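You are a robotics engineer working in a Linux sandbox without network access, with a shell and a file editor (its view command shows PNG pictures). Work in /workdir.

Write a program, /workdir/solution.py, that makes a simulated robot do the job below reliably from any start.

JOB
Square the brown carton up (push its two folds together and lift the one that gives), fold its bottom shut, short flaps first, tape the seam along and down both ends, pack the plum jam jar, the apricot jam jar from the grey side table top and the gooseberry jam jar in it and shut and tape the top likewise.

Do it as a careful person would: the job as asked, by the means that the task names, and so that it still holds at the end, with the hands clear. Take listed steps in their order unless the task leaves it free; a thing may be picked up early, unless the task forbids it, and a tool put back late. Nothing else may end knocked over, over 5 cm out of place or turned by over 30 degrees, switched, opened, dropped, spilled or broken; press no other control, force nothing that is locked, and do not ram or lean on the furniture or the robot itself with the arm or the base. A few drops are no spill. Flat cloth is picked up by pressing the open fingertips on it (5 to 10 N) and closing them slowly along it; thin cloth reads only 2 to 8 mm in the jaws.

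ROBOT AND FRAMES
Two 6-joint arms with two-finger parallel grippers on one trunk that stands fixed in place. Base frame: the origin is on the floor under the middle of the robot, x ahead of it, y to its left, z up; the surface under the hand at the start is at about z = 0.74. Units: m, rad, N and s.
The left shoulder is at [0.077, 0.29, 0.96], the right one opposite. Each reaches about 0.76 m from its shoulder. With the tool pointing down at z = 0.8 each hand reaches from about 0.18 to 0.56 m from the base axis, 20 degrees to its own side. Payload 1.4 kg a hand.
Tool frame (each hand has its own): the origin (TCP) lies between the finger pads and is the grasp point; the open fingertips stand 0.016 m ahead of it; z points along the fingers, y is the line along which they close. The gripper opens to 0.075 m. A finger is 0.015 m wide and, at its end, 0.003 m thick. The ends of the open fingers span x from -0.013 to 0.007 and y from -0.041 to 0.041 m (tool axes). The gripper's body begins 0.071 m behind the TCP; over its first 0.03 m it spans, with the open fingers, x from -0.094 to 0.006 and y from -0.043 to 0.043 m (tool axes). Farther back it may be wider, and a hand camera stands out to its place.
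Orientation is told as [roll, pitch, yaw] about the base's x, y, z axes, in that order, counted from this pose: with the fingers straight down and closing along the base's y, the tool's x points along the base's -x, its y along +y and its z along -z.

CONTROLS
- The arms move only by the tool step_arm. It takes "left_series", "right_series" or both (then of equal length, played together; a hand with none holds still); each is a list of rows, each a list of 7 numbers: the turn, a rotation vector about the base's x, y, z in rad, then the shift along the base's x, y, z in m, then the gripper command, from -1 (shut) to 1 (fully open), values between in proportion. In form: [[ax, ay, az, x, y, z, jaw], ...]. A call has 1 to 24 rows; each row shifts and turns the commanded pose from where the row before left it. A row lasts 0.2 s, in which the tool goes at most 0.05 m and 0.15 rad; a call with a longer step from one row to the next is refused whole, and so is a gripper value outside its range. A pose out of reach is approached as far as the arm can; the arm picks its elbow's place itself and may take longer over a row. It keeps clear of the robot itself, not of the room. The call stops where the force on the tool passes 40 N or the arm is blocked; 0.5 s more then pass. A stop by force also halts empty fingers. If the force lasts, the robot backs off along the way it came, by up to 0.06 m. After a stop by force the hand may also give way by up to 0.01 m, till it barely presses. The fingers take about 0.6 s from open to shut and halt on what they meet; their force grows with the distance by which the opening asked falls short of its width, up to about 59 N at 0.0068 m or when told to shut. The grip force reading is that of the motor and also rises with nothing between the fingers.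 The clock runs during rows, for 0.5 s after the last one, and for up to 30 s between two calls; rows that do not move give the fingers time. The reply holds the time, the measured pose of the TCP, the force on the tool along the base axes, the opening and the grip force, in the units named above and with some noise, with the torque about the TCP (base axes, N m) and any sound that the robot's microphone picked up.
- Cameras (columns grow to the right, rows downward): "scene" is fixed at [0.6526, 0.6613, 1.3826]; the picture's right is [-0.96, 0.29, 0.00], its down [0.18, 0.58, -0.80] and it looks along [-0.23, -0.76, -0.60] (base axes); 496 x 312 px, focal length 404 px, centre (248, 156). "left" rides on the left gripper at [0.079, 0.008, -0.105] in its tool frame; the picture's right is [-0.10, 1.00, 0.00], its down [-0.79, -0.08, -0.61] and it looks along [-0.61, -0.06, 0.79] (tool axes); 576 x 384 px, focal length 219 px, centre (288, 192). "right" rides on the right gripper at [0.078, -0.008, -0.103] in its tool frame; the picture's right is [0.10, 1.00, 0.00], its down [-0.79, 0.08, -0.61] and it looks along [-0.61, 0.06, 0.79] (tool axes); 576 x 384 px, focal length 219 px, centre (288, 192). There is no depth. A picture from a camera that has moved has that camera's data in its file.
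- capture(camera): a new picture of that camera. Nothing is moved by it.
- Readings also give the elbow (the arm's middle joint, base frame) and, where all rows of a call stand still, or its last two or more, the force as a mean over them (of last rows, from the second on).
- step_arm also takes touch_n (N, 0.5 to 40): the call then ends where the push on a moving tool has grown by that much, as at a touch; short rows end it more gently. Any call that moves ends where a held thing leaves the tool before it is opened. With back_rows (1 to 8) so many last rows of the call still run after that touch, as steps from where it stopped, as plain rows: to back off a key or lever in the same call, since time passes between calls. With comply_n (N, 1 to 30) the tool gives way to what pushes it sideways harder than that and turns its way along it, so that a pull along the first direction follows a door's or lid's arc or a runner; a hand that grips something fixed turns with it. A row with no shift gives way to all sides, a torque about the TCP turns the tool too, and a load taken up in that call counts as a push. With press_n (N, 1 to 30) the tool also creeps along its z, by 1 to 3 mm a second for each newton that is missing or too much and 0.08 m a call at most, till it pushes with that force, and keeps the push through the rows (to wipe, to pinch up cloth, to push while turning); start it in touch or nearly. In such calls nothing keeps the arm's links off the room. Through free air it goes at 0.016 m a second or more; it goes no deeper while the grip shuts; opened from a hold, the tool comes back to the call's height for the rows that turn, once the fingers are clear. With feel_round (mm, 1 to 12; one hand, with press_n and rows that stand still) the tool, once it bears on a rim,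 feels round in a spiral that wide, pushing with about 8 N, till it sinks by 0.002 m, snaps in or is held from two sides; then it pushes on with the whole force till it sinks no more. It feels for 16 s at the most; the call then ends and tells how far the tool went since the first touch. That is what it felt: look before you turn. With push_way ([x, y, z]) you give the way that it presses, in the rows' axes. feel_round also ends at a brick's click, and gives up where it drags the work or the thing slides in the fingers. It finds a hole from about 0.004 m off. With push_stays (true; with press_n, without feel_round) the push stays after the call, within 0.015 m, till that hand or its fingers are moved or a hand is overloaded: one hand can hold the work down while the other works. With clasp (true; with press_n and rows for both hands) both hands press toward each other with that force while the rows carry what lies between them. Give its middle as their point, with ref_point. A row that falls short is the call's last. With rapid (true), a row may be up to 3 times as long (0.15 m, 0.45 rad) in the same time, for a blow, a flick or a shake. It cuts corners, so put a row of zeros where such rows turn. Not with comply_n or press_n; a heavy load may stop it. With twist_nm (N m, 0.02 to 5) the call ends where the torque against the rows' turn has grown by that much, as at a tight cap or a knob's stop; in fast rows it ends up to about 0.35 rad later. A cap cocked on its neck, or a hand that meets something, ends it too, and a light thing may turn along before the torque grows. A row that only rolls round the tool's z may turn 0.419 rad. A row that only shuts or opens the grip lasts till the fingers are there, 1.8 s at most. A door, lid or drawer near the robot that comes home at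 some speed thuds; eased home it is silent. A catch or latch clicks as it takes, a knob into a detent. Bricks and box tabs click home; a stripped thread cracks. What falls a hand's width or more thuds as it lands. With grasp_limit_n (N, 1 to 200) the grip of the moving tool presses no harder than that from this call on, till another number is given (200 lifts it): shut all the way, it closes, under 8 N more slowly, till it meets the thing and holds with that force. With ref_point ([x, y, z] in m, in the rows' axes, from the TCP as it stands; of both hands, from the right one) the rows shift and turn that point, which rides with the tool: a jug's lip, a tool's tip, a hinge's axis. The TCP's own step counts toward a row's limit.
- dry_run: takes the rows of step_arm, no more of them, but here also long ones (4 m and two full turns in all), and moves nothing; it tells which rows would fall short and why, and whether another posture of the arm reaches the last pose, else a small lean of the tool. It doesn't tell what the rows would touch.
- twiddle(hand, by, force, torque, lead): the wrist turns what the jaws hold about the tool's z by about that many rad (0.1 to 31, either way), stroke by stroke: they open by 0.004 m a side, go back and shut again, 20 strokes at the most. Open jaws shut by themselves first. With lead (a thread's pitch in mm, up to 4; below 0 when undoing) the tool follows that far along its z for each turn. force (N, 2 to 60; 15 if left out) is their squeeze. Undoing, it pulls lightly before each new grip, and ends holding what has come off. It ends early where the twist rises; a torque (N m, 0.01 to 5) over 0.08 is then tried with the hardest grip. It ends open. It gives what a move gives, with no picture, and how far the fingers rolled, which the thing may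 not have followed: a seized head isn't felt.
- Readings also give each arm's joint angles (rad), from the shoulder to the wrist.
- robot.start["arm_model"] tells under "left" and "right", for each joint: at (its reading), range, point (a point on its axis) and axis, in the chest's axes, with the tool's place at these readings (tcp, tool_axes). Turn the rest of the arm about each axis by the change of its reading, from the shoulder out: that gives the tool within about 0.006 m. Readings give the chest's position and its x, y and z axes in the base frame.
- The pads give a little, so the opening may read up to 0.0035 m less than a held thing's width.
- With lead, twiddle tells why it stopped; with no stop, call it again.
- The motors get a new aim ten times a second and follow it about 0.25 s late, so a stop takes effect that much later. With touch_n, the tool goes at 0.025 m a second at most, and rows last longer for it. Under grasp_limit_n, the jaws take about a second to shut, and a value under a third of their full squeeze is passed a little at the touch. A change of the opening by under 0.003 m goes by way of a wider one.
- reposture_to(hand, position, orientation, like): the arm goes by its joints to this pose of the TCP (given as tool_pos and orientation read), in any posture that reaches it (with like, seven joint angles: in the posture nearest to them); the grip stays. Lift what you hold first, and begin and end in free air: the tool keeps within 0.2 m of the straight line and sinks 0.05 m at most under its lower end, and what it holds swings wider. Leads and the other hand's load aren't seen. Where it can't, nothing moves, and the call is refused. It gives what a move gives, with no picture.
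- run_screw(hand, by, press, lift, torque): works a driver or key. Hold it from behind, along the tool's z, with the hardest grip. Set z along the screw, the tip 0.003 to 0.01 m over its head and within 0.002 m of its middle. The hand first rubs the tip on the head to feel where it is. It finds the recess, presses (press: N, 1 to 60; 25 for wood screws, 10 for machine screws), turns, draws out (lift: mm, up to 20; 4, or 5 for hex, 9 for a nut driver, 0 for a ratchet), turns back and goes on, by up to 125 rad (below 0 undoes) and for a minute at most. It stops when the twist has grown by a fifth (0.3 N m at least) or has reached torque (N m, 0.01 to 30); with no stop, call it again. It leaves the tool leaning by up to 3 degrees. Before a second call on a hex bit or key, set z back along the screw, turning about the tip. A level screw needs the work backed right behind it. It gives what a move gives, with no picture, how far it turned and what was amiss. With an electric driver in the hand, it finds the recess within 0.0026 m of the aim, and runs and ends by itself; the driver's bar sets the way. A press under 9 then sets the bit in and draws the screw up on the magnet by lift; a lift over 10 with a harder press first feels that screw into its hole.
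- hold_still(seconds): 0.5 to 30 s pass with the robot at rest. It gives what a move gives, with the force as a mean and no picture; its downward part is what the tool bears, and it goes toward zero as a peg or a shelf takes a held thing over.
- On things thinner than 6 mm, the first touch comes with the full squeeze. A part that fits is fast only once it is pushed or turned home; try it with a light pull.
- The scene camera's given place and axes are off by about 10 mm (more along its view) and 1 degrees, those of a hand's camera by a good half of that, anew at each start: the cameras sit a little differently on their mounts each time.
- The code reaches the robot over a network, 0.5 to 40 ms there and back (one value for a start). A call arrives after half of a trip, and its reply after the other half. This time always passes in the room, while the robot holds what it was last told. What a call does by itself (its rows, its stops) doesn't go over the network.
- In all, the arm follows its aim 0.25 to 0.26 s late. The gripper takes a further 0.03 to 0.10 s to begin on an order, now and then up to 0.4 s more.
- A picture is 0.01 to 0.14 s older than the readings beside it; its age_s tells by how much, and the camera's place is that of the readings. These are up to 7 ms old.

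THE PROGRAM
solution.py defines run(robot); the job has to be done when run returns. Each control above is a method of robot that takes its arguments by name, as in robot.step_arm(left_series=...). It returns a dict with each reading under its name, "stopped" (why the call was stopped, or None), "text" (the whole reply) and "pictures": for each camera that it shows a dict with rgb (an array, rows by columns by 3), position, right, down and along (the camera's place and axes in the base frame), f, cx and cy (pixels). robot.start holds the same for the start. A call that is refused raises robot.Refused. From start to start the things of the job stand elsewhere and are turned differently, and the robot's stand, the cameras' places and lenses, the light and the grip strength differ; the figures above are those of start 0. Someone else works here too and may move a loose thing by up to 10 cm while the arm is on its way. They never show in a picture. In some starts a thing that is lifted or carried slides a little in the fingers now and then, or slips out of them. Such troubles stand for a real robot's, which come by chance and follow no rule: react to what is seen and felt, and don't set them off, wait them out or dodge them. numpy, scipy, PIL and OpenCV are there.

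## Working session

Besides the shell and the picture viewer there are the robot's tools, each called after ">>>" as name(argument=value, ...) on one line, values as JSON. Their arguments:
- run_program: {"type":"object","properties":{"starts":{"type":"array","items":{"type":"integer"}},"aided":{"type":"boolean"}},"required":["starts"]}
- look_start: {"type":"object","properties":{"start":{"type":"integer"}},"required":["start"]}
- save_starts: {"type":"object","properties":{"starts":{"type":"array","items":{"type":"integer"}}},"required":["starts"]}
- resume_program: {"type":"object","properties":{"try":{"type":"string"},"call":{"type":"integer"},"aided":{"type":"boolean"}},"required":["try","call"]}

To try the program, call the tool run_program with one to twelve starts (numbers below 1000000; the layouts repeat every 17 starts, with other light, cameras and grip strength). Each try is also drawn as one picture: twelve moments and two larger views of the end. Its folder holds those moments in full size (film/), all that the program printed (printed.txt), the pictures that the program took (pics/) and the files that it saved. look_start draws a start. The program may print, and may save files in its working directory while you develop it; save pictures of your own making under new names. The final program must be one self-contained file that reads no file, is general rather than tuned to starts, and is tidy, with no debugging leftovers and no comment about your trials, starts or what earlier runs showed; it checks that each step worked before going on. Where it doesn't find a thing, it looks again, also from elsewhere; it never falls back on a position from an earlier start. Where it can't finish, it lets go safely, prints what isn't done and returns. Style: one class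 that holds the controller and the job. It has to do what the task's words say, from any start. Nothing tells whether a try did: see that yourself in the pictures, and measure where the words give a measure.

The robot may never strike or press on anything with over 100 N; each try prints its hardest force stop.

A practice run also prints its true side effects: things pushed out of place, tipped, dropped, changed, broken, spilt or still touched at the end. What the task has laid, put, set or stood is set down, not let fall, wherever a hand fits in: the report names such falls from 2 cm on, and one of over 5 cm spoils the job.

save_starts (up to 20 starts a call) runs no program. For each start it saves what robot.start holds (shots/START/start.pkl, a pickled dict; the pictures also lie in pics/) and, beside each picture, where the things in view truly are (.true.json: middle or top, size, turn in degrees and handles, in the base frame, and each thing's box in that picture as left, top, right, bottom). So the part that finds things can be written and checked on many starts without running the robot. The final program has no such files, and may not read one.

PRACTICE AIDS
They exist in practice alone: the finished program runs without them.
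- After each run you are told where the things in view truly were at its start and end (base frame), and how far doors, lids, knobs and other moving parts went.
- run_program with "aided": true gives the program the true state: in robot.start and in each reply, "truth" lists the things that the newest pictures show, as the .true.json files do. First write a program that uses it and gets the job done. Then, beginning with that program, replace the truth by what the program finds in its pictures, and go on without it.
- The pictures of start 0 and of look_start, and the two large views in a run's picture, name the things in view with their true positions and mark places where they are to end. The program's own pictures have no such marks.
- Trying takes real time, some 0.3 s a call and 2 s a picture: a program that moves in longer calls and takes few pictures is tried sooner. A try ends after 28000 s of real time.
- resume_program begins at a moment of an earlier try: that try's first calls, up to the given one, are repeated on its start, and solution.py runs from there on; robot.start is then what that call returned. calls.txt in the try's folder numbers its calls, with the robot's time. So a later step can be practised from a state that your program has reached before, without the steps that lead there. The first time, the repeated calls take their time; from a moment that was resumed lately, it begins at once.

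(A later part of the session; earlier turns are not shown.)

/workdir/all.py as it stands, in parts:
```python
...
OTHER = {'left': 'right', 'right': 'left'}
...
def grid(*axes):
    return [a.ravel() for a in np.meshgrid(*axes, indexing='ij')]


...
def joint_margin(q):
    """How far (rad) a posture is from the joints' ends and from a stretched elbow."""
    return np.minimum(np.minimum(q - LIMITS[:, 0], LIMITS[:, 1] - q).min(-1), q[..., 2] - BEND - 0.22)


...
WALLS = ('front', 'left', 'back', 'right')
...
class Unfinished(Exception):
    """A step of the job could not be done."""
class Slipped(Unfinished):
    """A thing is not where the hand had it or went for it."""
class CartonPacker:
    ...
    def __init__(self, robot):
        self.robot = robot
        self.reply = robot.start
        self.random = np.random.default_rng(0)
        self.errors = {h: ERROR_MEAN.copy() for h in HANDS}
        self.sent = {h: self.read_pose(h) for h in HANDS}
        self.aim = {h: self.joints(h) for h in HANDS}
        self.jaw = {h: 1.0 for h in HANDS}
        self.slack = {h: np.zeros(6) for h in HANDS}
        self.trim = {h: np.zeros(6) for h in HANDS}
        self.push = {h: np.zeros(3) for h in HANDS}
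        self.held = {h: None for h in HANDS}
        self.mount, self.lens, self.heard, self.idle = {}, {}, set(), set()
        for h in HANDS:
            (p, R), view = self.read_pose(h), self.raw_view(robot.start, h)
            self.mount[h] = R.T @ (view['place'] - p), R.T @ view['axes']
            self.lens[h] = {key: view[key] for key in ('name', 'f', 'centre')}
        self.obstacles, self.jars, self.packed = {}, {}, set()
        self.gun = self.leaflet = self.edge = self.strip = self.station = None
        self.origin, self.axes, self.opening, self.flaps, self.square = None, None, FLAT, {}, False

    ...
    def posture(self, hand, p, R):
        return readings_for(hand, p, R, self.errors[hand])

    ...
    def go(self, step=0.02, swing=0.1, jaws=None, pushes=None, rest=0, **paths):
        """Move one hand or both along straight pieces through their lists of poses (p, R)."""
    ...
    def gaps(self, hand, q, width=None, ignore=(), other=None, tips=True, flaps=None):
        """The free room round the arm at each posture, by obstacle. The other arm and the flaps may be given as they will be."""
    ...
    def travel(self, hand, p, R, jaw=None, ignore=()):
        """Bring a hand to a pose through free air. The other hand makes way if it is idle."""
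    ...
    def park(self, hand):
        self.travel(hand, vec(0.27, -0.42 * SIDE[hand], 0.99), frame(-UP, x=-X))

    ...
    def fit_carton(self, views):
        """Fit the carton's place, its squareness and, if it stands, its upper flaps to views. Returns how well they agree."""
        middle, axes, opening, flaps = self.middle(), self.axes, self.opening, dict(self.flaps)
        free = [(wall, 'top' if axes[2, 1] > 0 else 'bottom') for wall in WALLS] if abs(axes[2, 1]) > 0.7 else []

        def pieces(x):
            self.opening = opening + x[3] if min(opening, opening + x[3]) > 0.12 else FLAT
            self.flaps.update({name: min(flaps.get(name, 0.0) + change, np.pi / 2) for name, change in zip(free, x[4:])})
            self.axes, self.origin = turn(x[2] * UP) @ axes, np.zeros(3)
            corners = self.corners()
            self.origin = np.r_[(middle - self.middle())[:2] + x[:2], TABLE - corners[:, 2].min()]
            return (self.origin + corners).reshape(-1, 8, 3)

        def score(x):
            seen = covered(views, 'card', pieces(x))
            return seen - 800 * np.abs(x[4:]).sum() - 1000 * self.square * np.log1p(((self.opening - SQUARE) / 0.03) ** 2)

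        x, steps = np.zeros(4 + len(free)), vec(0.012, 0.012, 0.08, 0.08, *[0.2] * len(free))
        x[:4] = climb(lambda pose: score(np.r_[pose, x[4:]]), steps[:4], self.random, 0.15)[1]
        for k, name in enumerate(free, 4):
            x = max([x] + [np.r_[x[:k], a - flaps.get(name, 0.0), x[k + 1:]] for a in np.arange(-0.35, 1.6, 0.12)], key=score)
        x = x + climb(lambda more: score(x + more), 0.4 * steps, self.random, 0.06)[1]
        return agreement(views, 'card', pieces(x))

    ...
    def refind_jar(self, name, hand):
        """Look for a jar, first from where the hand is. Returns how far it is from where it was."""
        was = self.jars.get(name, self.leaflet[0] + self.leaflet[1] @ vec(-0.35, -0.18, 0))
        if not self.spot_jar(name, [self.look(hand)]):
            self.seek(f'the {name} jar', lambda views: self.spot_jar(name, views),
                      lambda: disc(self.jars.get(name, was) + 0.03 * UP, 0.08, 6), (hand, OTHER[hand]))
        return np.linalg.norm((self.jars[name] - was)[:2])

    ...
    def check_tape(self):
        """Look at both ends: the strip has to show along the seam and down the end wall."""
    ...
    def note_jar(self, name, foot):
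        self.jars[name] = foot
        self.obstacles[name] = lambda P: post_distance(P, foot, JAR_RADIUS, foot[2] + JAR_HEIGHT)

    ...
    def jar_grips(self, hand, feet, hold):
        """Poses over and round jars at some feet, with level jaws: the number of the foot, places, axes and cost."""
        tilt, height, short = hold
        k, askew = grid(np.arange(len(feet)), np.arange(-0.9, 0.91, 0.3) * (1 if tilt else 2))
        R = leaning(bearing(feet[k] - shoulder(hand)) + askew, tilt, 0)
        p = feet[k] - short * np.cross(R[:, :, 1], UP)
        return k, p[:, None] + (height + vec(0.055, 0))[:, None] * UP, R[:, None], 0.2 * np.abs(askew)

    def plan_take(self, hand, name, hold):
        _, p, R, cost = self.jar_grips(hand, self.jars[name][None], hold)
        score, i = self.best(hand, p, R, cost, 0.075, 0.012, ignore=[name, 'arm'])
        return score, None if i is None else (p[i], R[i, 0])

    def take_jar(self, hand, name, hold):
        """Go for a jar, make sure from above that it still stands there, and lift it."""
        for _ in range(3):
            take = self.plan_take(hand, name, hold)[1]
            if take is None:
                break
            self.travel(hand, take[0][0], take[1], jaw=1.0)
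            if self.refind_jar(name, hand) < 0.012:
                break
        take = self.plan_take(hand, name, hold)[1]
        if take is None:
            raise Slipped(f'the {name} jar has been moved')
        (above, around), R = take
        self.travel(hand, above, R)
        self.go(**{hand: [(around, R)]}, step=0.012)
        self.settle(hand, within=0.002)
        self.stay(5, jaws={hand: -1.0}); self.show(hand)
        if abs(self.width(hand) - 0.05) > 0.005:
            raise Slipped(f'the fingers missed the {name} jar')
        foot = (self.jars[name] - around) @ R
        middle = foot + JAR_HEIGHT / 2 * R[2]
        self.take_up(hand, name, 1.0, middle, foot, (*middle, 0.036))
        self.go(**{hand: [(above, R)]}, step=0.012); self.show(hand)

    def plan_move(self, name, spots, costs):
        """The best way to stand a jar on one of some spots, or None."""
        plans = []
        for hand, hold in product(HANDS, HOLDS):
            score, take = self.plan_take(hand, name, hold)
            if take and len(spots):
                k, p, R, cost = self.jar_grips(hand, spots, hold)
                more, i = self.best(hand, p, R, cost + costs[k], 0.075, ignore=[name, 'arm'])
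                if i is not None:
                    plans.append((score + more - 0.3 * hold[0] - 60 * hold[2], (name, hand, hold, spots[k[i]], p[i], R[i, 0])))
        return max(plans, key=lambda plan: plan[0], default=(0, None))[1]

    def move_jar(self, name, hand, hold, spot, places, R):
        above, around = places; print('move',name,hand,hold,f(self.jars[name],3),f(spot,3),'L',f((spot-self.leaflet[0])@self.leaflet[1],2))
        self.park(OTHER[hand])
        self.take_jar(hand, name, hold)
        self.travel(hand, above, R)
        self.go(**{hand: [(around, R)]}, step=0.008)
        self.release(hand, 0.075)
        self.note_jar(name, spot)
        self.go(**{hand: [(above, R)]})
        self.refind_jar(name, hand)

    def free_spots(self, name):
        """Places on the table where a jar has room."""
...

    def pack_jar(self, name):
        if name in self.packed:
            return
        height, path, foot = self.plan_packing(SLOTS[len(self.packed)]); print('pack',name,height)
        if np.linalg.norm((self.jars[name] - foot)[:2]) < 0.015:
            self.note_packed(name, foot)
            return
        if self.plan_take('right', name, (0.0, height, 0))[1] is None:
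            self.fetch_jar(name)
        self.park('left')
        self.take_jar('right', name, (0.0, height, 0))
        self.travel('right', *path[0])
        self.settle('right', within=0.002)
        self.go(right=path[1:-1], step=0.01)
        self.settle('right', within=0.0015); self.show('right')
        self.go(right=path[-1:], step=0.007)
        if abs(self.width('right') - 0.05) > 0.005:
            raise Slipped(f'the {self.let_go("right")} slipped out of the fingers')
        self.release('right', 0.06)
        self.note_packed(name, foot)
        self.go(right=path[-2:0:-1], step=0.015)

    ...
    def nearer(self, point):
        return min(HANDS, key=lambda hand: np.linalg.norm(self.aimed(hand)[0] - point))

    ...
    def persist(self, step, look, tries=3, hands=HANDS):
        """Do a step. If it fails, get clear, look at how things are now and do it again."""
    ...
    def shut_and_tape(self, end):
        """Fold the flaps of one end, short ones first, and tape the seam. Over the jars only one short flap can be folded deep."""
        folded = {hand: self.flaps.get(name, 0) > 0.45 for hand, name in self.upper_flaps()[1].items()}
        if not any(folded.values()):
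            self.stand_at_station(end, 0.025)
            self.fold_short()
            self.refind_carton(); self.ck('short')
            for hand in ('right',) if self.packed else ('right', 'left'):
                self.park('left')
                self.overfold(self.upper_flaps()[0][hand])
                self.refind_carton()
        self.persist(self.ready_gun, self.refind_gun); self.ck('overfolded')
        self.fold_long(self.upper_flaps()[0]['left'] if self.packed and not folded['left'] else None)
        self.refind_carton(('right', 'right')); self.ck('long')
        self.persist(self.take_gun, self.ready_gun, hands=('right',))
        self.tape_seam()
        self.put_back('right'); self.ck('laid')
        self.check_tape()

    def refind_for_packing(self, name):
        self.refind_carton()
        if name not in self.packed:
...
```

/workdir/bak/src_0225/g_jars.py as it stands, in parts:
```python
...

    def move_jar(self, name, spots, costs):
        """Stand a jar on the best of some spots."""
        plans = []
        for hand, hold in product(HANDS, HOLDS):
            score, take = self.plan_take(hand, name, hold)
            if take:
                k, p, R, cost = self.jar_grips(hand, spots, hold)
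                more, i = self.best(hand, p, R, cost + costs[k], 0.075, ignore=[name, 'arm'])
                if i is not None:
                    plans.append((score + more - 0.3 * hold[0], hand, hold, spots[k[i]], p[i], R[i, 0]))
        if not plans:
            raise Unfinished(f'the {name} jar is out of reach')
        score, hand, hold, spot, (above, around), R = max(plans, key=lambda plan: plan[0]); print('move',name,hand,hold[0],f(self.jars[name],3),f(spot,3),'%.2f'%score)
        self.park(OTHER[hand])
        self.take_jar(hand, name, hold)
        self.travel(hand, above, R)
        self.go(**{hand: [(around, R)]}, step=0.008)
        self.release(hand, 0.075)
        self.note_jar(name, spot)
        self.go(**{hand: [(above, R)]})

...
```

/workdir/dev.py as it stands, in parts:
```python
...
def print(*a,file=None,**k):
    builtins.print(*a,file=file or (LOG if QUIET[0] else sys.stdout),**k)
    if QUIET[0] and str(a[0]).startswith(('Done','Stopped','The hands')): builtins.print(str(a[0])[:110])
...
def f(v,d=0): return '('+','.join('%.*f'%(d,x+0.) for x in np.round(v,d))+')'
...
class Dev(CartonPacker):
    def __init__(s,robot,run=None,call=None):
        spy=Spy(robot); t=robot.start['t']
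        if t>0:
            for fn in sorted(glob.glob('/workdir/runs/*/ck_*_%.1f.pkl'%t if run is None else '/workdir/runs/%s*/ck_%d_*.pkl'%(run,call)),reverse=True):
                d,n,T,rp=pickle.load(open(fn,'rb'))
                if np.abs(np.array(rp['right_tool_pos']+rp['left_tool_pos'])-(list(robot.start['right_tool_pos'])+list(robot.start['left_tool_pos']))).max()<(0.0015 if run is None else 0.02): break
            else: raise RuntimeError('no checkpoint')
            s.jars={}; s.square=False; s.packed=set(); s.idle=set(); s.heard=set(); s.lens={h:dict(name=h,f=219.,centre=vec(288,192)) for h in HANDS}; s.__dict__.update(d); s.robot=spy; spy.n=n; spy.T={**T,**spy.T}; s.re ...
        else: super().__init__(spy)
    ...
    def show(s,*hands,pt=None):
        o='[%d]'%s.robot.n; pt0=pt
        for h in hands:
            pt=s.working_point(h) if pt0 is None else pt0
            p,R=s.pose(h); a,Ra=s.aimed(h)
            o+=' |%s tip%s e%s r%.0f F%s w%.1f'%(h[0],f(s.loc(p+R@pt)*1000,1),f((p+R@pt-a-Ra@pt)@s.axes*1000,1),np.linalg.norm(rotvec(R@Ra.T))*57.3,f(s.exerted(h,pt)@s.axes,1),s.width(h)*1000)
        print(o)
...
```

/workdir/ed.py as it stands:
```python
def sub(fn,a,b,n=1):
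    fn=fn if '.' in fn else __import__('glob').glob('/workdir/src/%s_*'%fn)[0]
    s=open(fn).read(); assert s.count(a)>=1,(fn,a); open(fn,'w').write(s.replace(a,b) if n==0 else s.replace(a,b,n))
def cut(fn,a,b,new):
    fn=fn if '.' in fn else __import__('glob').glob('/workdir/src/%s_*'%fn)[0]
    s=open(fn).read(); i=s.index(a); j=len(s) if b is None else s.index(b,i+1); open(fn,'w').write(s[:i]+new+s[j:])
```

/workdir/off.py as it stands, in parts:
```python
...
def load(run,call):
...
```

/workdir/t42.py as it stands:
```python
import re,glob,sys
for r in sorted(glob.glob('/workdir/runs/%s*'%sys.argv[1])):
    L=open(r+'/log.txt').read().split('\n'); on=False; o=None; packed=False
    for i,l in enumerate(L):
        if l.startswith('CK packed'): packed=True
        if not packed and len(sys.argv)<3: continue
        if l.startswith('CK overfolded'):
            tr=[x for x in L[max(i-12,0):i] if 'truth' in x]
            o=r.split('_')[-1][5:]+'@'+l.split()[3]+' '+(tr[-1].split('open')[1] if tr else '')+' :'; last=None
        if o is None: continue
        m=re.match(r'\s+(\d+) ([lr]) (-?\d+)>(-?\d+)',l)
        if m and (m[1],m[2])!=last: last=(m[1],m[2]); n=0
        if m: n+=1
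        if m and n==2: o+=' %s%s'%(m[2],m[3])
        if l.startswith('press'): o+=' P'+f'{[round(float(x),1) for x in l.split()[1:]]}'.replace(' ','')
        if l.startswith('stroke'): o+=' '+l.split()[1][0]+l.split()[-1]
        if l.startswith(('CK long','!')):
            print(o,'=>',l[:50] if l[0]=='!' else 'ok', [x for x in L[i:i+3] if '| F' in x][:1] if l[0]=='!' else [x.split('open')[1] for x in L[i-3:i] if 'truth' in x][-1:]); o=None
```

```bash
cd /workdir && cat t8.py | head -60; cat src/h_layout.py
```

```text
import os; os.environ['OMP_NUM_THREADS']=os.environ['OPENBLAS_NUM_THREADS']='1'
from off import *
import io,contextlib,traceback
from multiprocessing import Pool
def w(n):
    s=layout(n); b=io.StringIO(); t=time.time(); s.ck=lambda k:print('CK',k)
    with contextlib.redirect_stdout(b):
        try: s.park('left'); s.park('right'); s.first=1; s.note_strip(); s.plan_station(); s.work(); r=[l for l in b.getvalue().split('\n') if l.startswith(('Done','Stop'))][0][:90]
        except Exception as e: r='FAIL '+repr(e)+' '+' '.join(x.name for x in traceback.extract_tb(sys.exc_info()[2])[1:])
    open('/tmp/mock%d.txt'%n,'w').write(b.getvalue()); L=b.getvalue().split('\n')
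    return '== %d %s cpu %.0f robot %.0f\n'%(n,r,time.time()-t,s.reply['t'])+('\n'.join('   '+l[:220] for l in L if l.startswith(('move','  no','   no','   best','!'))) if V else '')[:700]
V='-v' in sys.argv
if __name__=='__main__':
  with Pool(2) as P:
    for r in P.imap(w,[int(a) for a in sys.argv[1:] if a!='-v'] or range(17)): print(r.rstrip(),flush=True)

    # ------------------------------------------------------------ making room

    def note_leaflet(self, foot, axes):
        self.leaflet = foot, axes
        self.obstacles['leaflet'] = lambda P: leaflet_distance((P - foot) @ axes)
        self.note_edge(foot + axes @ vec(-0.39, -0.3, 0), axes)

    def note_edge(self, origin, axes):
        self.edge = origin, axes
        self.obstacles['counter'] = lambda P: counter_distance((P - origin) @ axes)

    def flat_outline(self):
        return self.origin + np.transpose(grid(np.linspace(-0.24, 0.1, 5), np.linspace(-0.118, 0.118, 3), [0.01])) @ self.axes.T

    def note_strip(self):
        """The part of the table that is sure to be there: about where the things lie, from its edge to the leaflet's foot."""
        origin, axes = self.edge
        carton = disc(self.at(-0.07, 0, 0), DEEP / 2 + FLAP)
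        things = ((np.vstack([carton, *self.jars.values(), self.gun[0]]) - origin) @ axes)[:, :2]
        low = np.maximum(things.min(0) - (0.25, 0.04), (-1, 0.003))
        self.strip = origin, axes, low, vec(things[:, 0].max() + 0.07, (self.leaflet[0] - origin) @ axes[:, 1] + 0.03)

    def inside_strip(self, P):
        foot, axes, low, high = self.strip
        return -box_distance(((P - foot) @ axes)[..., :2], low, high)

    def plan_station(self):
        """Where both hands can work on the standing carton: at the right arm's best reach, its seam toward the left
        shoulder, well on the table and with room for the gun before the leaflet."""
        angles = np.radians(np.arange(15, 43))
        spots = (shoulder('right') + 0.42 * np.array([heading(a) for a in angles])) * (1, 1, 0) + TABLE * UP
        ways = unit((shoulder('left') - spots) * (1, 1, 0))
        inside = self.inside_strip(spots + LONG / 2 * ways)
        room = self.obstacles['leaflet'](spots - 0.25 * ways + 0.16 * UP)
        i = np.argmin(np.abs(angles - 0.5) + 10 * np.maximum(0.015 - inside, 0) + 10 * np.maximum(0.04 - room, 0))
        self.station = spots[i], bearing(ways[i]); print('station',np.degrees(angles[i]),f(spots[i],3),'inside %.3f room %.3f'%(inside[i],room[i]))

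    def off_station(self, P):
        """Level distance from the place of the standing carton."""
        half = vec(LONG, SHORT) / 2
        return box_distance(((P - self.station[0]) @ turn(self.station[1] * UP))[..., :2], -half, half)

    def plan_flat(self):
        """The shift that brings the flat carton far enough from the trunk to be squared and stood up."""
        x, y = grid(np.arange(-0.1, 0.31, 0.01), np.arange(-0.2, 0.21, 0.01))
        by = np.column_stack([x, y, 0 * x])
        place, outline = self.origin + by, self.flat_outline() + by[:, None]
        behind, gun = self.obstacles['leaflet'](outline).min(1), self.obstacles['gun'](outline)
        room = np.min([behind - 0.008, gun.min(1) - 0.01, gun[:, 1] - 0.06, self.at(-0.02, -0.114, 0)[0] + x - 0.31], 0)
        overhang = 0.02 - np.minimum(self.inside_strip(self.at(-0.02, -0.114, 0) + by), self.inside_strip(self.at(-0.27, 0, 0) + by))
        beyond = np.max([np.linalg.norm((place - shoulder(h))[:, :2], axis=1) for h in HANDS], 0) - 0.7
        cramped = np.maximum(0.465 - place[:, 0], 0.305 - outline[:, 1, 0])
        cost = (np.hypot(x, y) + np.interp(cramped, (0, 0.02, 0.5), (0, 0.03, 2.5)) + 4 * np.maximum(beyond, 0)
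                + 6 * np.maximum(0.03 - behind, 0) + 20 * np.maximum(-room, 0) + 20 * np.maximum(overhang, 0))
        return by[cost.argmin()]

    def clear_jars(self, by):
        """Stand the jars aside that are where the carton will be dragged, squared or worked on."""
        zones = [(self.origin + share * by, self.axes, vec(-0.24, -0.118), vec(0.1, 0.118)) for share in (0, 0.5)]
        zones += [(self.origin + by, self.axes, vec(-0.32, -0.14), vec(0.17, 0.14))]
        zones += [(self.station[0], turn(self.station[1] * UP), vec(-0.25, -0.19), vec(0.25, 0.15))]

        def room(P):
            return np.min([box_distance(((P - origin) @ axes)[..., :2], low, high) for origin, axes, low, high in zones], 0)

        def plan(name):
            spots = self.free_spots(name)
            tight = np.min([distance(spots + 0.03 * UP) for other, distance in self.obstacles.items() if other != name], 0)
            far, aside = np.linalg.norm(spots - self.jars[name], axis=1), room(spots)
            costs = 3 * far - 10 * np.minimum(tight, 0.075) + np.clip(50 * (0.045 - aside), 0, 2.5)
            handing = (np.linalg.norm(spots - shoulder('left'), axis=1) < 0.65) & (far > 0.05)
            handing &= not any(self.plan_take('left', name, hold)[1] for hold in HOLDS[:4])
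            good = handing | (aside > max(room(self.jars[name]) + 0.015, 0.01))
            return self.plan_move(name, spots[good], costs[good])

        for _ in range(14):
            in_way = sorted((name for name in JARS if room(self.jars[name]) < 0.03),
                            key=lambda name: -np.linalg.norm(self.jars[name] - shoulder('left')))
            move = next(filter(None, map(plan, in_way)), None)
            if move is None:
                break
            try:
                self.move_jar(*move)
            except Unfinished as trouble:
                print(f'Trying again: {trouble}.'); self.trouble(trouble)
                self.recover()
                self.refind_jar(*move[:2])
        del zones[3]
        if min(room(foot) for foot in self.jars.values()) < 0:
            raise Unfinished('the jars could not be cleared away')

    def place_flat(self):
        for _ in range(6):
            by = self.plan_flat()
            self.clear_jars(by)
            if np.linalg.norm(by) < 0.021:
                return
            by = by / np.ceil(np.linalg.norm(by) / 0.17)
            self.drag('carton', self.at(0.02, 0, 0.01), by + 0.008 * unit(by), 0.0, 4.0, 0.075)
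            self.origin = self.origin + by
            self.refind_carton()
        raise Unfinished('the flat carton could not be dragged into reach')
```

```bash
cd /workdir && cat off.py | cut -c1-260; ls runs/081_start30/ck_*
```

```text
from dev import *
import dev
class Mock:
    """Ideal kinematic robot."""
    class Refused(Exception): pass
    def __init__(s,start):
        s.start=start; s.r={k:v for k,v in start.items() if k not in ('truth',)}; s.r.update(text='',stopped=None); s.log=[]
        s.P={h:(np.array(start[h+'_tool_pos'],float),Rotation.from_euler('xyz',start[h+'_orientation']).as_matrix()@np.diag([-1.,1,-1])) for h in HANDS}
    def step_arm(s,**k):
        s.r=dict(s.r)
        for h in HANDS:
            rows=k.get(h+'_series',[])
            for row in rows:
                p,R=s.P[h]; s.P[h]=(p+row[3:6],turn(np.array(row[:3]))@R); s.r[h+'_width']=(row[6]+1)*0.0375
            if rows: n=len(rows)
            s.r[h+'_tool_pos']=s.P[h][0]; s.r[h+'_orientation']=Rotation.from_matrix(s.P[h][1]@np.diag([-1.,1,-1])).as_euler('xyz')
        s.r['t']+=0.2*n+0.5; s.r['text']='heard: rip'
        return s.r
    def hold_still(s,seconds): s.r['t']+=seconds; return s.r
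def load(run,call):
    fn=glob.glob('/workdir/runs/%s*/ck_%d_*.pkl'%(run,call))[0]
    d,n,T,rp=pickle.load(open(fn,'rb'))
    s=Dev.__new__(Dev); s.jars={}; s.heard=set(); s.lens={h:dict(name=h,f=219.,centre=vec(288,192)) for h in HANDS}; s.__dict__.update(d); st={'t':float(fn.split('_')[-1][:-4]),'text':''}
    for h in HANDS:
        p,R=s.sent[h]; st[h+'_tool_pos']=p; st[h+'_orientation']=Rotation.from_matrix(R@np.diag([-1.,1,-1])).as_euler('xyz'); st[h+'_width']=(s.jaw[h]+1)*0.0375
    s.robot=Spy(Mock(st)); s.robot.T=T; s.robot.n=n; s.reply=st; s.obstacles={}; s.rebuild()
    stub(s)
    return s
def stub(s):
    s.command=lambda h,q,push:chain(h,q)[:2]; s.spot_gun=s.spot_carton=s.spot_jar=lambda *a:True; s.confirm=lambda *a:None
    W={'take_jar':0.05,'take_gun':0.022,'carry_carton':0.003,'carton':0.003,'gun':0.022}
    s.width=lambda h:W.get(s.held[h]['name'],0.05) if s.held[h] else W.get(sys._getframe(1).f_code.co_name,0.0) if s.jaw[h]==-1 else s.reply[h+'_width']
    s.look=lambda h:{'name':h,'place':s.pose(h)[0]+s.pose(h)[1]@s.mount[h][0] if h in HANDS else np.zeros(3)}; globals()['votes']=dev.votes=lambda *a:np.zeros(1); dev.contrast=lambda v,l,a:np.ones(len(l))
    s.spy=lambda *a:None; s.truth_carton=lambda:None; s.state=lambda:None; s.show=lambda *a,**k:None; s.ck=lambda n:None; s.settle=lambda *a,**k:None; s.gunstate=lambda:None; s.peek=lambda *a:None; Taper.rep=lambda *a:None
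def truth(n):
    T={}
    for c in ('left','right','scene'):
        for t in json.load(open(f'/workdir/shots/{n}/pics/000_{c}.true.json'))['things']: T[t['name'].replace('brown carton ','')]=t
    if n==2: T['carton leaflet']={'centre':[0.683,0.099,0.873],'yaw':-85}
    return T
EDGE=[.394,.385,.316,.382,.36,.368,.324,.39,.385,.39,.39,.342,.345,.41,.384,.40,.315]
def layout(n):
    st=pickle.load(open(f'/workdir/shots/{n}/start.pkl','rb')); st.pop('truth',None)
    s=Dev(Mock(st)); s.robot.T=truth(n); s.robot.seen=list(s.robot.T); s.truth_obstacles(); s.robot.seen=[]; A=turn(UP*np.radians(-89 if n==2 else -135)); s.note_edge(s.leaflet[0]-EDGE[n]*s.leaflet[1][:,1]+A[:,0]*{0:-.48,3:-.465,4:-.44,5:-.46,6:-.46,10:-.465,1
def teleport(s):
    def travel(hand,p,R,jaw=None,ignore=()):
        q=s.posture(hand,p,R)
        if joint_margin(q)<0: raise Unfinished('travel goal out of reach '+sys._getframe(1).f_code.co_name)
        s.play({hand:[q]},None if jaw is None else {hand:jaw})
    s.travel=travel
    def send(goals):
        r=dict(s.reply)
        for h in HANDS:
            s.sent[h]=p,R=goals[h][-1]; r[h+'_tool_pos']=p; r[h+'_orientation']=Rotation.from_matrix(R@np.diag([-1.,1,-1])).as_euler('xyz'); r[h+'_width']=(s.jaw[h]+1)*0.0375
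        s.reply=r
    s.send=send; s.command=lambda h,q,push:chain(h,q)[:2]; s.robot.hold_still=lambda **k:None
def stand(s,spot,yaw,end='bottom'):
    y=UP*(1 if end=='top' else -1); x=heading(yaw); s.axes=np.column_stack([x,y,-np.cross(x,y)]); s.opening=np.radians(88); s.origin=np.zeros(3); s.origin=vec(*spot[:2],TABLE+DEEP/2+(0.002 if end=='top' else FLAP))-s.middle()
    s.flaps={(w,'bottom'):np.pi/2 for w in WALLS} if end=='top' else {}
runs/081_start30/ck_138_253.2.pkl
runs/081_start30/ck_188_339.6.pkl
runs/081_start30/ck_208_386.4.pkl
runs/081_start30/ck_239_426.5.pkl
runs/081_start30/ck_282_545.1.pkl
runs/081_start30/ck_322_597.5.pkl
runs/081_start30/ck_342_635.6.pkl
runs/081_start30/ck_349_656.4.pkl
runs/081_start30/ck_356_668.8.pkl
runs/081_start30/ck_368_701.8.pkl
runs/081_start30/ck_375_713.3.pkl
runs/081_start30/ck_416_789.7.pkl
runs/081_start30/ck_436_826.4.pkl
runs/081_start30/ck_474_887.2.pkl
runs/081_start30/ck_592_1078.1.pkl
runs/081_start30/ck_599_1088.5.pkl
runs/081_start30/ck_626_1122.7.pkl
runs/081_start30/ck_653_1183.2.pkl
runs/081_start30/ck_70_151.2.pkl
runs/081_start30/ck_728_1271.9.pkl
runs/081_start30/ck_749_1313.0.pkl
runs/081_start30/ck_756_1333.1.pkl
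runs/081_start30/ck_762_1344.7.pkl
runs/081_start30/ck_775_1379.3.pkl
runs/081_start30/ck_782_1390.7.pkl
runs/081_start30/ck_89_180.6.pkl
```

```bash
cd /workdir && cat > t44.py <<'EOF'
from off import *
for run,call,j in (('081_start30',474,(0.759,-0.169,0.739)),('081_start26',477,(0.722,-0.113,0.745)),('081_start27',502,(0.745,-0.175,0.745))):
    s=load(run,call); s.park('left')
    for d in ((0,0,0),(0.005,0.008,0.003),(0.01,0,0),(0,0.01,0),(0,0,0.004),(0,0,-0.004)):
        s.note_jar('gooseberry',vec(*j)+d); o=''
        for hold in HOLDS[3:]:
            _,p,R,cost=s.jar_grips('right',s.jars['gooseberry'][None],hold)
            q=s.posture('right',p,np.broadcast_to(R,p.shape+(3,))); m=joint_margin(q).min(1); g=s.gaps('right',q,0.075,ignore=['gooseberry','arm'])
            ok=np.nonzero(m>0.03)[0]
            if len(ok):
                rm=np.minimum.reduce(list(g.values())).min(1); k=ok[rm[ok].argmax()]; n=min(g,key=lambda n:g[n][k].min()); o+=' | m%.2f %s %d'%(m[k],n[:4],rm[k]*1000)
            else: o+=' | m%.2f'%m.max()
        print(run,d,o)
EOF
python t44.py 2>&1 | tail -20
```

```text
081_start30 (0, 0, 0)  | m-0.22 | m0.20 cart -10 | m0.35 cart -7 | m0.43 cart -8 | m0.08 tabl 4
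081_start30 (0.005, 0.008, 0.003)  | m-0.22 | m0.05 cart -4 | m0.25 cart -5 | m0.35 cart -7 | m0.43 cart -9
081_start30 (0.01, 0, 0)  | m-0.22 | m-0.06 | m0.20 cart -4 | m0.30 cart -5 | m0.39 cart -6
081_start30 (0, 0.01, 0)  | m-0.22 | m0.16 cart -8 | m0.33 cart -9 | m0.41 cart -12 | m0.03 cart 0
081_start30 (0, 0, 0.004)  | m-0.22 | m0.19 cart -8 | m0.35 cart -4 | m0.43 cart -7 | m0.07 tabl 8
081_start30 (0, 0, -0.004)  | m-0.22 | m0.20 cart -12 | m0.35 cart -11 | m0.43 cart -12 | m0.08 tabl 0
   [478] heard: rip
081_start26 (0, 0, 0)  | m0.09 cart 10 | m0.04 tabl 13 | m0.34 cart 7 | m0.40 cart 8 | m0.46 cart 8
081_start26 (0.005, 0.008, 0.003)  | m-0.23 | m0.34 cart 6 | m0.23 cart 12 | m0.31 cart 13 | m0.37 cart 10
081_start26 (0.01, 0, 0)  | m-0.23 | m0.31 cart 3 | m0.18 tabl 10 | m0.27 tabl 10 | m0.34 tabl 10
081_start26 (0, 0.01, 0)  | m0.02 | m0.40 cart 2 | m0.30 tabl 10 | m0.37 cart 8 | m0.43 cart 6
081_start26 (0, 0, 0.004)  | m0.08 cart 12 | m0.43 cart 2 | m0.33 cart 10 | m0.39 cart 9 | m0.45 cart 10
081_start26 (0, 0, -0.004)  | m0.10 cart 7 | m0.05 tabl 9 | m0.34 cart 5 | m0.40 cart 6 | m0.46 tabl 6
   [503] heard: rip
081_start27 (0, 0, 0)  | m-0.23 | m0.28 cart -1 | m0.14 cart 8 | m0.23 tabl 10 | m0.31 tabl 10
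081_start27 (0.005, 0.008, 0.003)  | m-0.23 | m0.17 cart 4 | m0.43 cart -10 | m0.10 cart 10 | m0.20 cart 12
081_start27 (0.01, 0, 0)  | m-0.23 | m0.10 cart 2 | m0.39 cart -12 | m0.04 cart 0 | m0.14 tabl 10
081_start27 (0, 0.01, 0)  | m-0.23 | m0.25 cart 0 | m0.10 cart 6 | m0.20 cart 8 | m0.28 tabl 10
081_start27 (0, 0, 0.004)  | m-0.23 | m0.28 cart 1 | m0.13 cart 11 | m0.23 cart 13 | m0.30 tabl 14
081_start27 (0, 0, -0.004)  | m-0.23 | m0.29 cart -5 | m0.14 cart 4 | m0.23 tabl 6 | m0.31 tabl 6
```

```bash
cd /workdir && cat > e1.py <<'EOF'
from ed import *
sub('g','''        k, askew = grid(np.arange(len(feet)), np.arange(-0.9, 0.91, 0.3) * (1 if tilt else 2))''','''        k, askew = grid(np.arange(len(feet)), np.linspace(-0.9, 0.9, 7 if len(feet) > 1 else 37) * (1 if tilt else 2))''')
cut('g','    def take_jar(','        (above, around), R = take','''    def reach_for(self, hand, name, hold):
        """Go over a jar and make sure that it still stands there. Returns how to take it, or None if the hold no longer suits."""
        moved = np.inf
        for _ in range(4):
            take = self.plan_take(hand, name, hold)[1]
            if take is None or moved < 0.012:
                return take
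            self.travel(hand, take[0][0], take[1], jaw=1.0)
            moved = self.refind_jar(name, hand)
        return None

    def take_jar(self, hand, name, take):
        if take is None:
            raise Slipped(f'the {name} jar has been moved')
''')
EOF
cat ed.py; grep -n "take_jar\|move_jar\|plan_move" src/*.py
```

```text
def sub(fn,a,b,n=1):
    fn=fn if '.' in fn else __import__('glob').glob('/workdir/src/%s_*'%fn)[0]
    s=open(fn).read(); assert s.count(a)>=1,(fn,a); open(fn,'w').write(s.replace(a,b) if n==0 else s.replace(a,b,n))
def cut(fn,a,b,new):
    fn=fn if '.' in fn else __import__('glob').glob('/workdir/src/%s_*'%fn)[0]
    s=open(fn).read(); i=s.index(a); j=len(s) if b is None else s.index(b,i+1); open(fn,'w').write(s[:i]+new+s[j:])
src/g_jars.py:26:    def take_jar(self, hand, name, hold):
src/g_jars.py:50:    def plan_move(self, name, spots, costs):
src/g_jars.py:62:    def move_jar(self, name, hand, hold, spot, places, R):
src/g_jars.py:65:        self.take_jar(hand, name, hold)
src/g_jars.py:108:        plan = self.plan_move(name, spots, np.linalg.norm(spots - self.jars[name], axis=1) - 12 * np.minimum(tight, 0.1))
src/g_jars.py:111:        self.move_jar(*plan)
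src/g_jars.py:123:        self.take_jar('right', name, (0.0, height, 0))
src/h_layout.py:75:            return self.plan_move(name, spots[good], costs[good])
src/h_layout.py:84:                self.move_jar(*move)
```

```bash
cd /workdir && cat > e1.py <<'EOF'
from ed import *
sub('g','''        k, askew = grid(np.arange(len(feet)), np.arange(-0.9, 0.91, 0.3) * (1 if tilt else 2))''','''        k, askew = grid(np.arange(len(feet)), np.linspace(-0.9, 0.9, 7 if len(feet) > 1 else 37) * (1 if tilt else 2))''')
cut('g','    def take_jar(','        (above, around), R = take','''    def take_jar(self, hand, name, hold):
        """Go for a jar, make sure from above that it still stands there, and lift it. Tells whether the hold suited."""
        moved = np.inf
        for _ in range(4):
            take = self.plan_take(hand, name, hold)[1]
            if take is None:
                return False
            if moved < 0.012:
                break
            self.travel(hand, take[0][0], take[1], jaw=1.0)
            moved = self.refind_jar(name, hand)
''')
sub('g','''        self.go(**{hand: [(above, R)]}, step=0.012); self.show(hand)
''','''        self.go(**{hand: [(above, R)]}, step=0.012); self.show(hand)
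        return True
''')
sub('g','(name, hand, hold, spots[k[i]], p[i], R[i, 0])','(hand, hold, spots[k[i]], p[i], R[i, 0])')
cut('g','    def move_jar(','        self.travel(hand, above, R)\n        self.go(**{hand: [(around, R)]}, step=0.008)','''    def move_jar(self, name, spots, costs):
        """Stand a jar on the best of some spots. Tells whether there was a way."""
        for _ in range(4):
            plan = self.plan_move(name, spots, costs)
            if plan is None:
                return False
            hand, hold, spot, (above, around), R = plan; print('move',name,hand,hold,f(self.jars[name],3),f(spot,3),'L',f((spot-self.leaflet[0])@self.leaflet[1],2))
            self.park(OTHER[hand])
            if self.take_jar(hand, name, hold):
                break
        else:
            raise Slipped(f'the {name} jar is not where it was')
''')
sub('g','''        self.go(**{hand: [(above, R)]})
        self.refind_jar(name, hand)
''','''        self.go(**{hand: [(above, R)]})
        self.refind_jar(name, hand)
        return True
''')
cut('g','        plan = self.plan_move(name, spots, np.linalg','    def pack_jar','''        if not self.move_jar(name, spots, np.linalg.norm(spots - self.jars[name], axis=1) - 12 * np.minimum(tight, 0.1)):
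            raise Unfinished(f'the {name} jar is out of reach')

''')
sub('g','''        self.take_jar('right', name, (0.0, height, 0))
''','''        if not self.take_jar('right', name, (0.0, height, 0)):
            raise Slipped(f'the {name} jar is not where it was')
''')
sub('h','        def plan(name):','        def move(name):')
sub('h','''            return self.plan_move(name, spots[good], costs[good])
''','''            return self.persist(lambda: self.move_jar(name, spots[good], costs[good]),
                                lambda: self.refind_jar(name, self.nearer(self.jars[name])))
''')
cut('h','            move = next(filter','        del zones[3]','''            if not any(map(move, in_way)):
                break
''')
sub('c','self.obstacles, self.jars, self.packed = {}, {}, set()','self.obstacles, self.jars, self.packed, self.taped = {}, {}, set(), set()')
sub('ca','''        free = [(wall, 'top' if axes[2, 1] > 0 else 'bottom') for wall in WALLS] if abs(axes[2, 1]) > 0.7 else []
''','''        end = 'top' if axes[2, 1] > 0 else 'bottom'
        free = [(wall, end) for wall in WALLS if abs(axes[2, 1]) > 0.7 and end not in self.taped]
''')
sub('k','''        self.check_tape()
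''','''        self.check_tape()
        self.flaps.update({(wall, end): np.pi / 2 for wall in WALLS})
        self.taped.add(end)
''')
sub('dev.py',"s.jars={}; s.square=False;","s.jars={}; s.taped=set(); s.square=False;")
sub('off.py',"s.jars={}; s.heard=set();","s.jars={}; s.taped=set(); s.heard=set();")
EOF
python e1.py && cat t38.py && python t42.py 081 2>&1 | cut -c1-250 | head -40
```

```text
import sys,pickle,glob,cv2,numpy as np
fs=[]
for r in sys.argv[1:]:
    run,idx=r.split(':'); k=0
    for fn in sorted(glob.glob('/workdir/runs/%s/view_*.pkl'%run)):
        d=pickle.load(open(fn,'rb'))
        if 'check_tape' in d['stack'] and 'refind_carton' not in d['stack']:
            if str(k) in idx.split(','):
                o='/tmp/%s_%s.png'%(run[4:],fn[-8:-4]); cv2.imwrite(o,d['view']['rgb'][...,::-1]); fs.append(o)
            k+=1
print(' '.join(fs))
21@624  87.2 fb:90 lb:90 bb:90 rb:89 lt:93 rt:51 : l(0.0,-0.8,-1.0) r(0.5,-0.4,1.0) P[0.4,1.0] l33 l69 l76 l83 => ok [' 87.2 fb:90 lb:90 bb:90 rb:88 ft:90 lt:92 bt:89 rt:90']
22@888  87.2 fb:90 lb:89 bb:90 rb:89 lt:93 rt:50 : l(0.0,-0.8,-1.0) r(0.5,-0.4,1.0) P[0.4,1.0] l33 l62 => ok [' 87.2 fb:90 lb:89 bb:90 rb:89 ft:90 lt:91 bt:90 rt:90']
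22@1002  87.2 fb:89 lb:89 bb:89 rb:87 ft:53 lt:91 bt:52 rt:88 : l(0.0,-0.8,-1.0) r(0.5,-0.2,1.0) l0 l6 l18 l33 l55 l62 l76 l83 => ok [' 87.2 fb:89 lb:89 bb:89 rb:87 ft:90 lt:91 bt:90 rt:90']
23@717  87.4 fb:89 lb:89 bb:89 rb:89 lt:48 rt:92 : l(0.0,-0.8,-1.0) r(0.5,-0.4,1.0) P[0.4,1.0] r42 r50 l62 => ok [' 87.4 fb:90 lb:89 bb:90 rb:89 ft:89 lt:90 bt:90 rt:92']
24@632  87.2 fb:90 lb:90 bb:90 rb:89 lt:92 rt:53 : l(0.0,-0.8,-1.0) r(0.5,-0.4,1.0) P[0.4,1.0] l33 l69 l83 => ok [' 87.2 fb:90 lb:90 bb:90 rb:89 ft:90 lt:90 bt:90 rt:90']
25@622  87.2 fb:90 lb:89 bb:90 rb:89 lt:91 rt:51 : l(0.0,-0.8,-1.0) r(0.5,-0.4,1.0) P[0.4,1.0] l25 => ok [' 87.2 fb:90 lb:89 bb:90 rb:90 ft:90 lt:90 bt:89 rt:90']
26@632  87.2 fb:90 lb:89 bb:90 rb:90 lt:52 rt:93 : l(0.0,-0.8,-1.0) r(0.5,-0.4,1.0) P[0.4,1.0] l25 l69 l83 => ok [' 87.3 fb:90 lb:88 bb:90 rb:89 ft:90 lt:90 bt:90 rt:91']
27@644  87.2 fb:90 lb:89 bb:90 rb:90 lt:51 rt:89 : l(0.0,-0.8,-1.0) r(0.5,-0.4,1.0) P[0.5,1.0] l6 l33 l69 => ok [' 87.2 fb:90 lb:87 bb:90 rb:90 ft:89 lt:90 bt:90 rt:90']
28@653  87.3 fb:90 lb:89 bb:90 rb:89 lt:54 rt:93 : l(0.0,-0.8,-1.0) r(0.5,-0.4,1.0) P[0.4,1.0] l6 l33 l40 l69 l83 => ok [' 87.3 fb:90 lb:89 bb:90 rb:89 ft:90 lt:90 bt:90 rt:93']
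30@653  87.2 fb:90 lb:89 bb:90 rb:89 lt:50 rt:91 : l(0.0,-0.8,-1.0) r(0.5,-0.4,1.0) P[0.4,1.0] l33 l62 l83 => ok [' 87.2 fb:90 lb:89 bb:90 rb:89 ft:90 lt:90 bt:90 rt:90']
32@891  87.3 fb:90 lb:90 bb:90 rb:89 lt:90 rt:54 : l(0.0,-0.8,-1.0) r(0.5,-0.4,1.0) P[0.4,1.0] l33 => ok [' 87.3 fb:90 lb:90 bb:90 rb:89 ft:90 lt:90 bt:90 rt:90']
34@606  87.2 fb:90 lb:89 bb:90 rb:89 : l(0.0,-0.8,-1.0) r(0.5,-0.2,1.0) P[0.4,1.0] r0 r6 r18 r42 r50 r88 l6 l18 l25 l33 l69 l76 l83 => ok [' 87.2 fb:90 lb:89 bb:90 rb:68 ft:-17 rt:-21']
34@735  87.2 fb:90 lb:89 bb:89 rb:89 ft:-17 rt:-19 : l(0.0,-0.8,-1.0) r(0.5,-0.2,1.0) l0 l6 l18 l33 l40 l62 => ok [' 87.2 fb:90 lb:89 bb:90 rb:89 ft:-19 rt:-19']
35@653  87.2 fb:90 lb:89 bb:90 rb:90 lt:92 rt:54 : l(0.0,-0.8,-1.0) r(0.5,-0.4,1.0) P[0.4,1.0] l33 l69 l76 l83 => ok [' 87.2 fb:90 lb:89 bb:90 rb:90 ft:90 lt:90 bt:90 rt:90']
```

```bash
cd /workdir && python mont.py crop=120,0,456,230 4 1.0 $(python t38.py 081_start23:0,1,2,3 081_start24:0,1,2,3 081_start28:0,1,2,3 081_start26:0,1,2,3) && cat mont.py | head -20
```

```text
import sys
from PIL import Image, ImageDraw
def mont(files,out,cols=2,scale=1.0,crop=None):
    ims=[Image.open(f).convert('RGB') for f in files]
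    if crop: ims=[i.crop(crop) for i in ims]
    ims=[i.resize((int(i.width*scale),int(i.height*scale)),Image.LANCZOS) for i in ims]
    w=max(i.width for i in ims);h=max(i.height for i in ims)
    rows=(len(ims)+cols-1)//cols
    W=Image.new('RGB',(w*cols,h*rows))
    for k,i in enumerate(ims):
        ImageDraw.Draw(i).text((3,3),files[k].split('/')[-1],fill=(255,0,255))
        W.paste(i,((k%cols)*w,(k//cols)*h))
    W.save(out)
if __name__=='__main__':
    crop=None
    a=sys.argv[1:]
    if a[0].startswith('crop='): crop=tuple(int(x) for x in a.pop(0)[5:].split(','))
    mont(a[2:],'v/m.png',int(a[0]),float(a[1]),crop)
```

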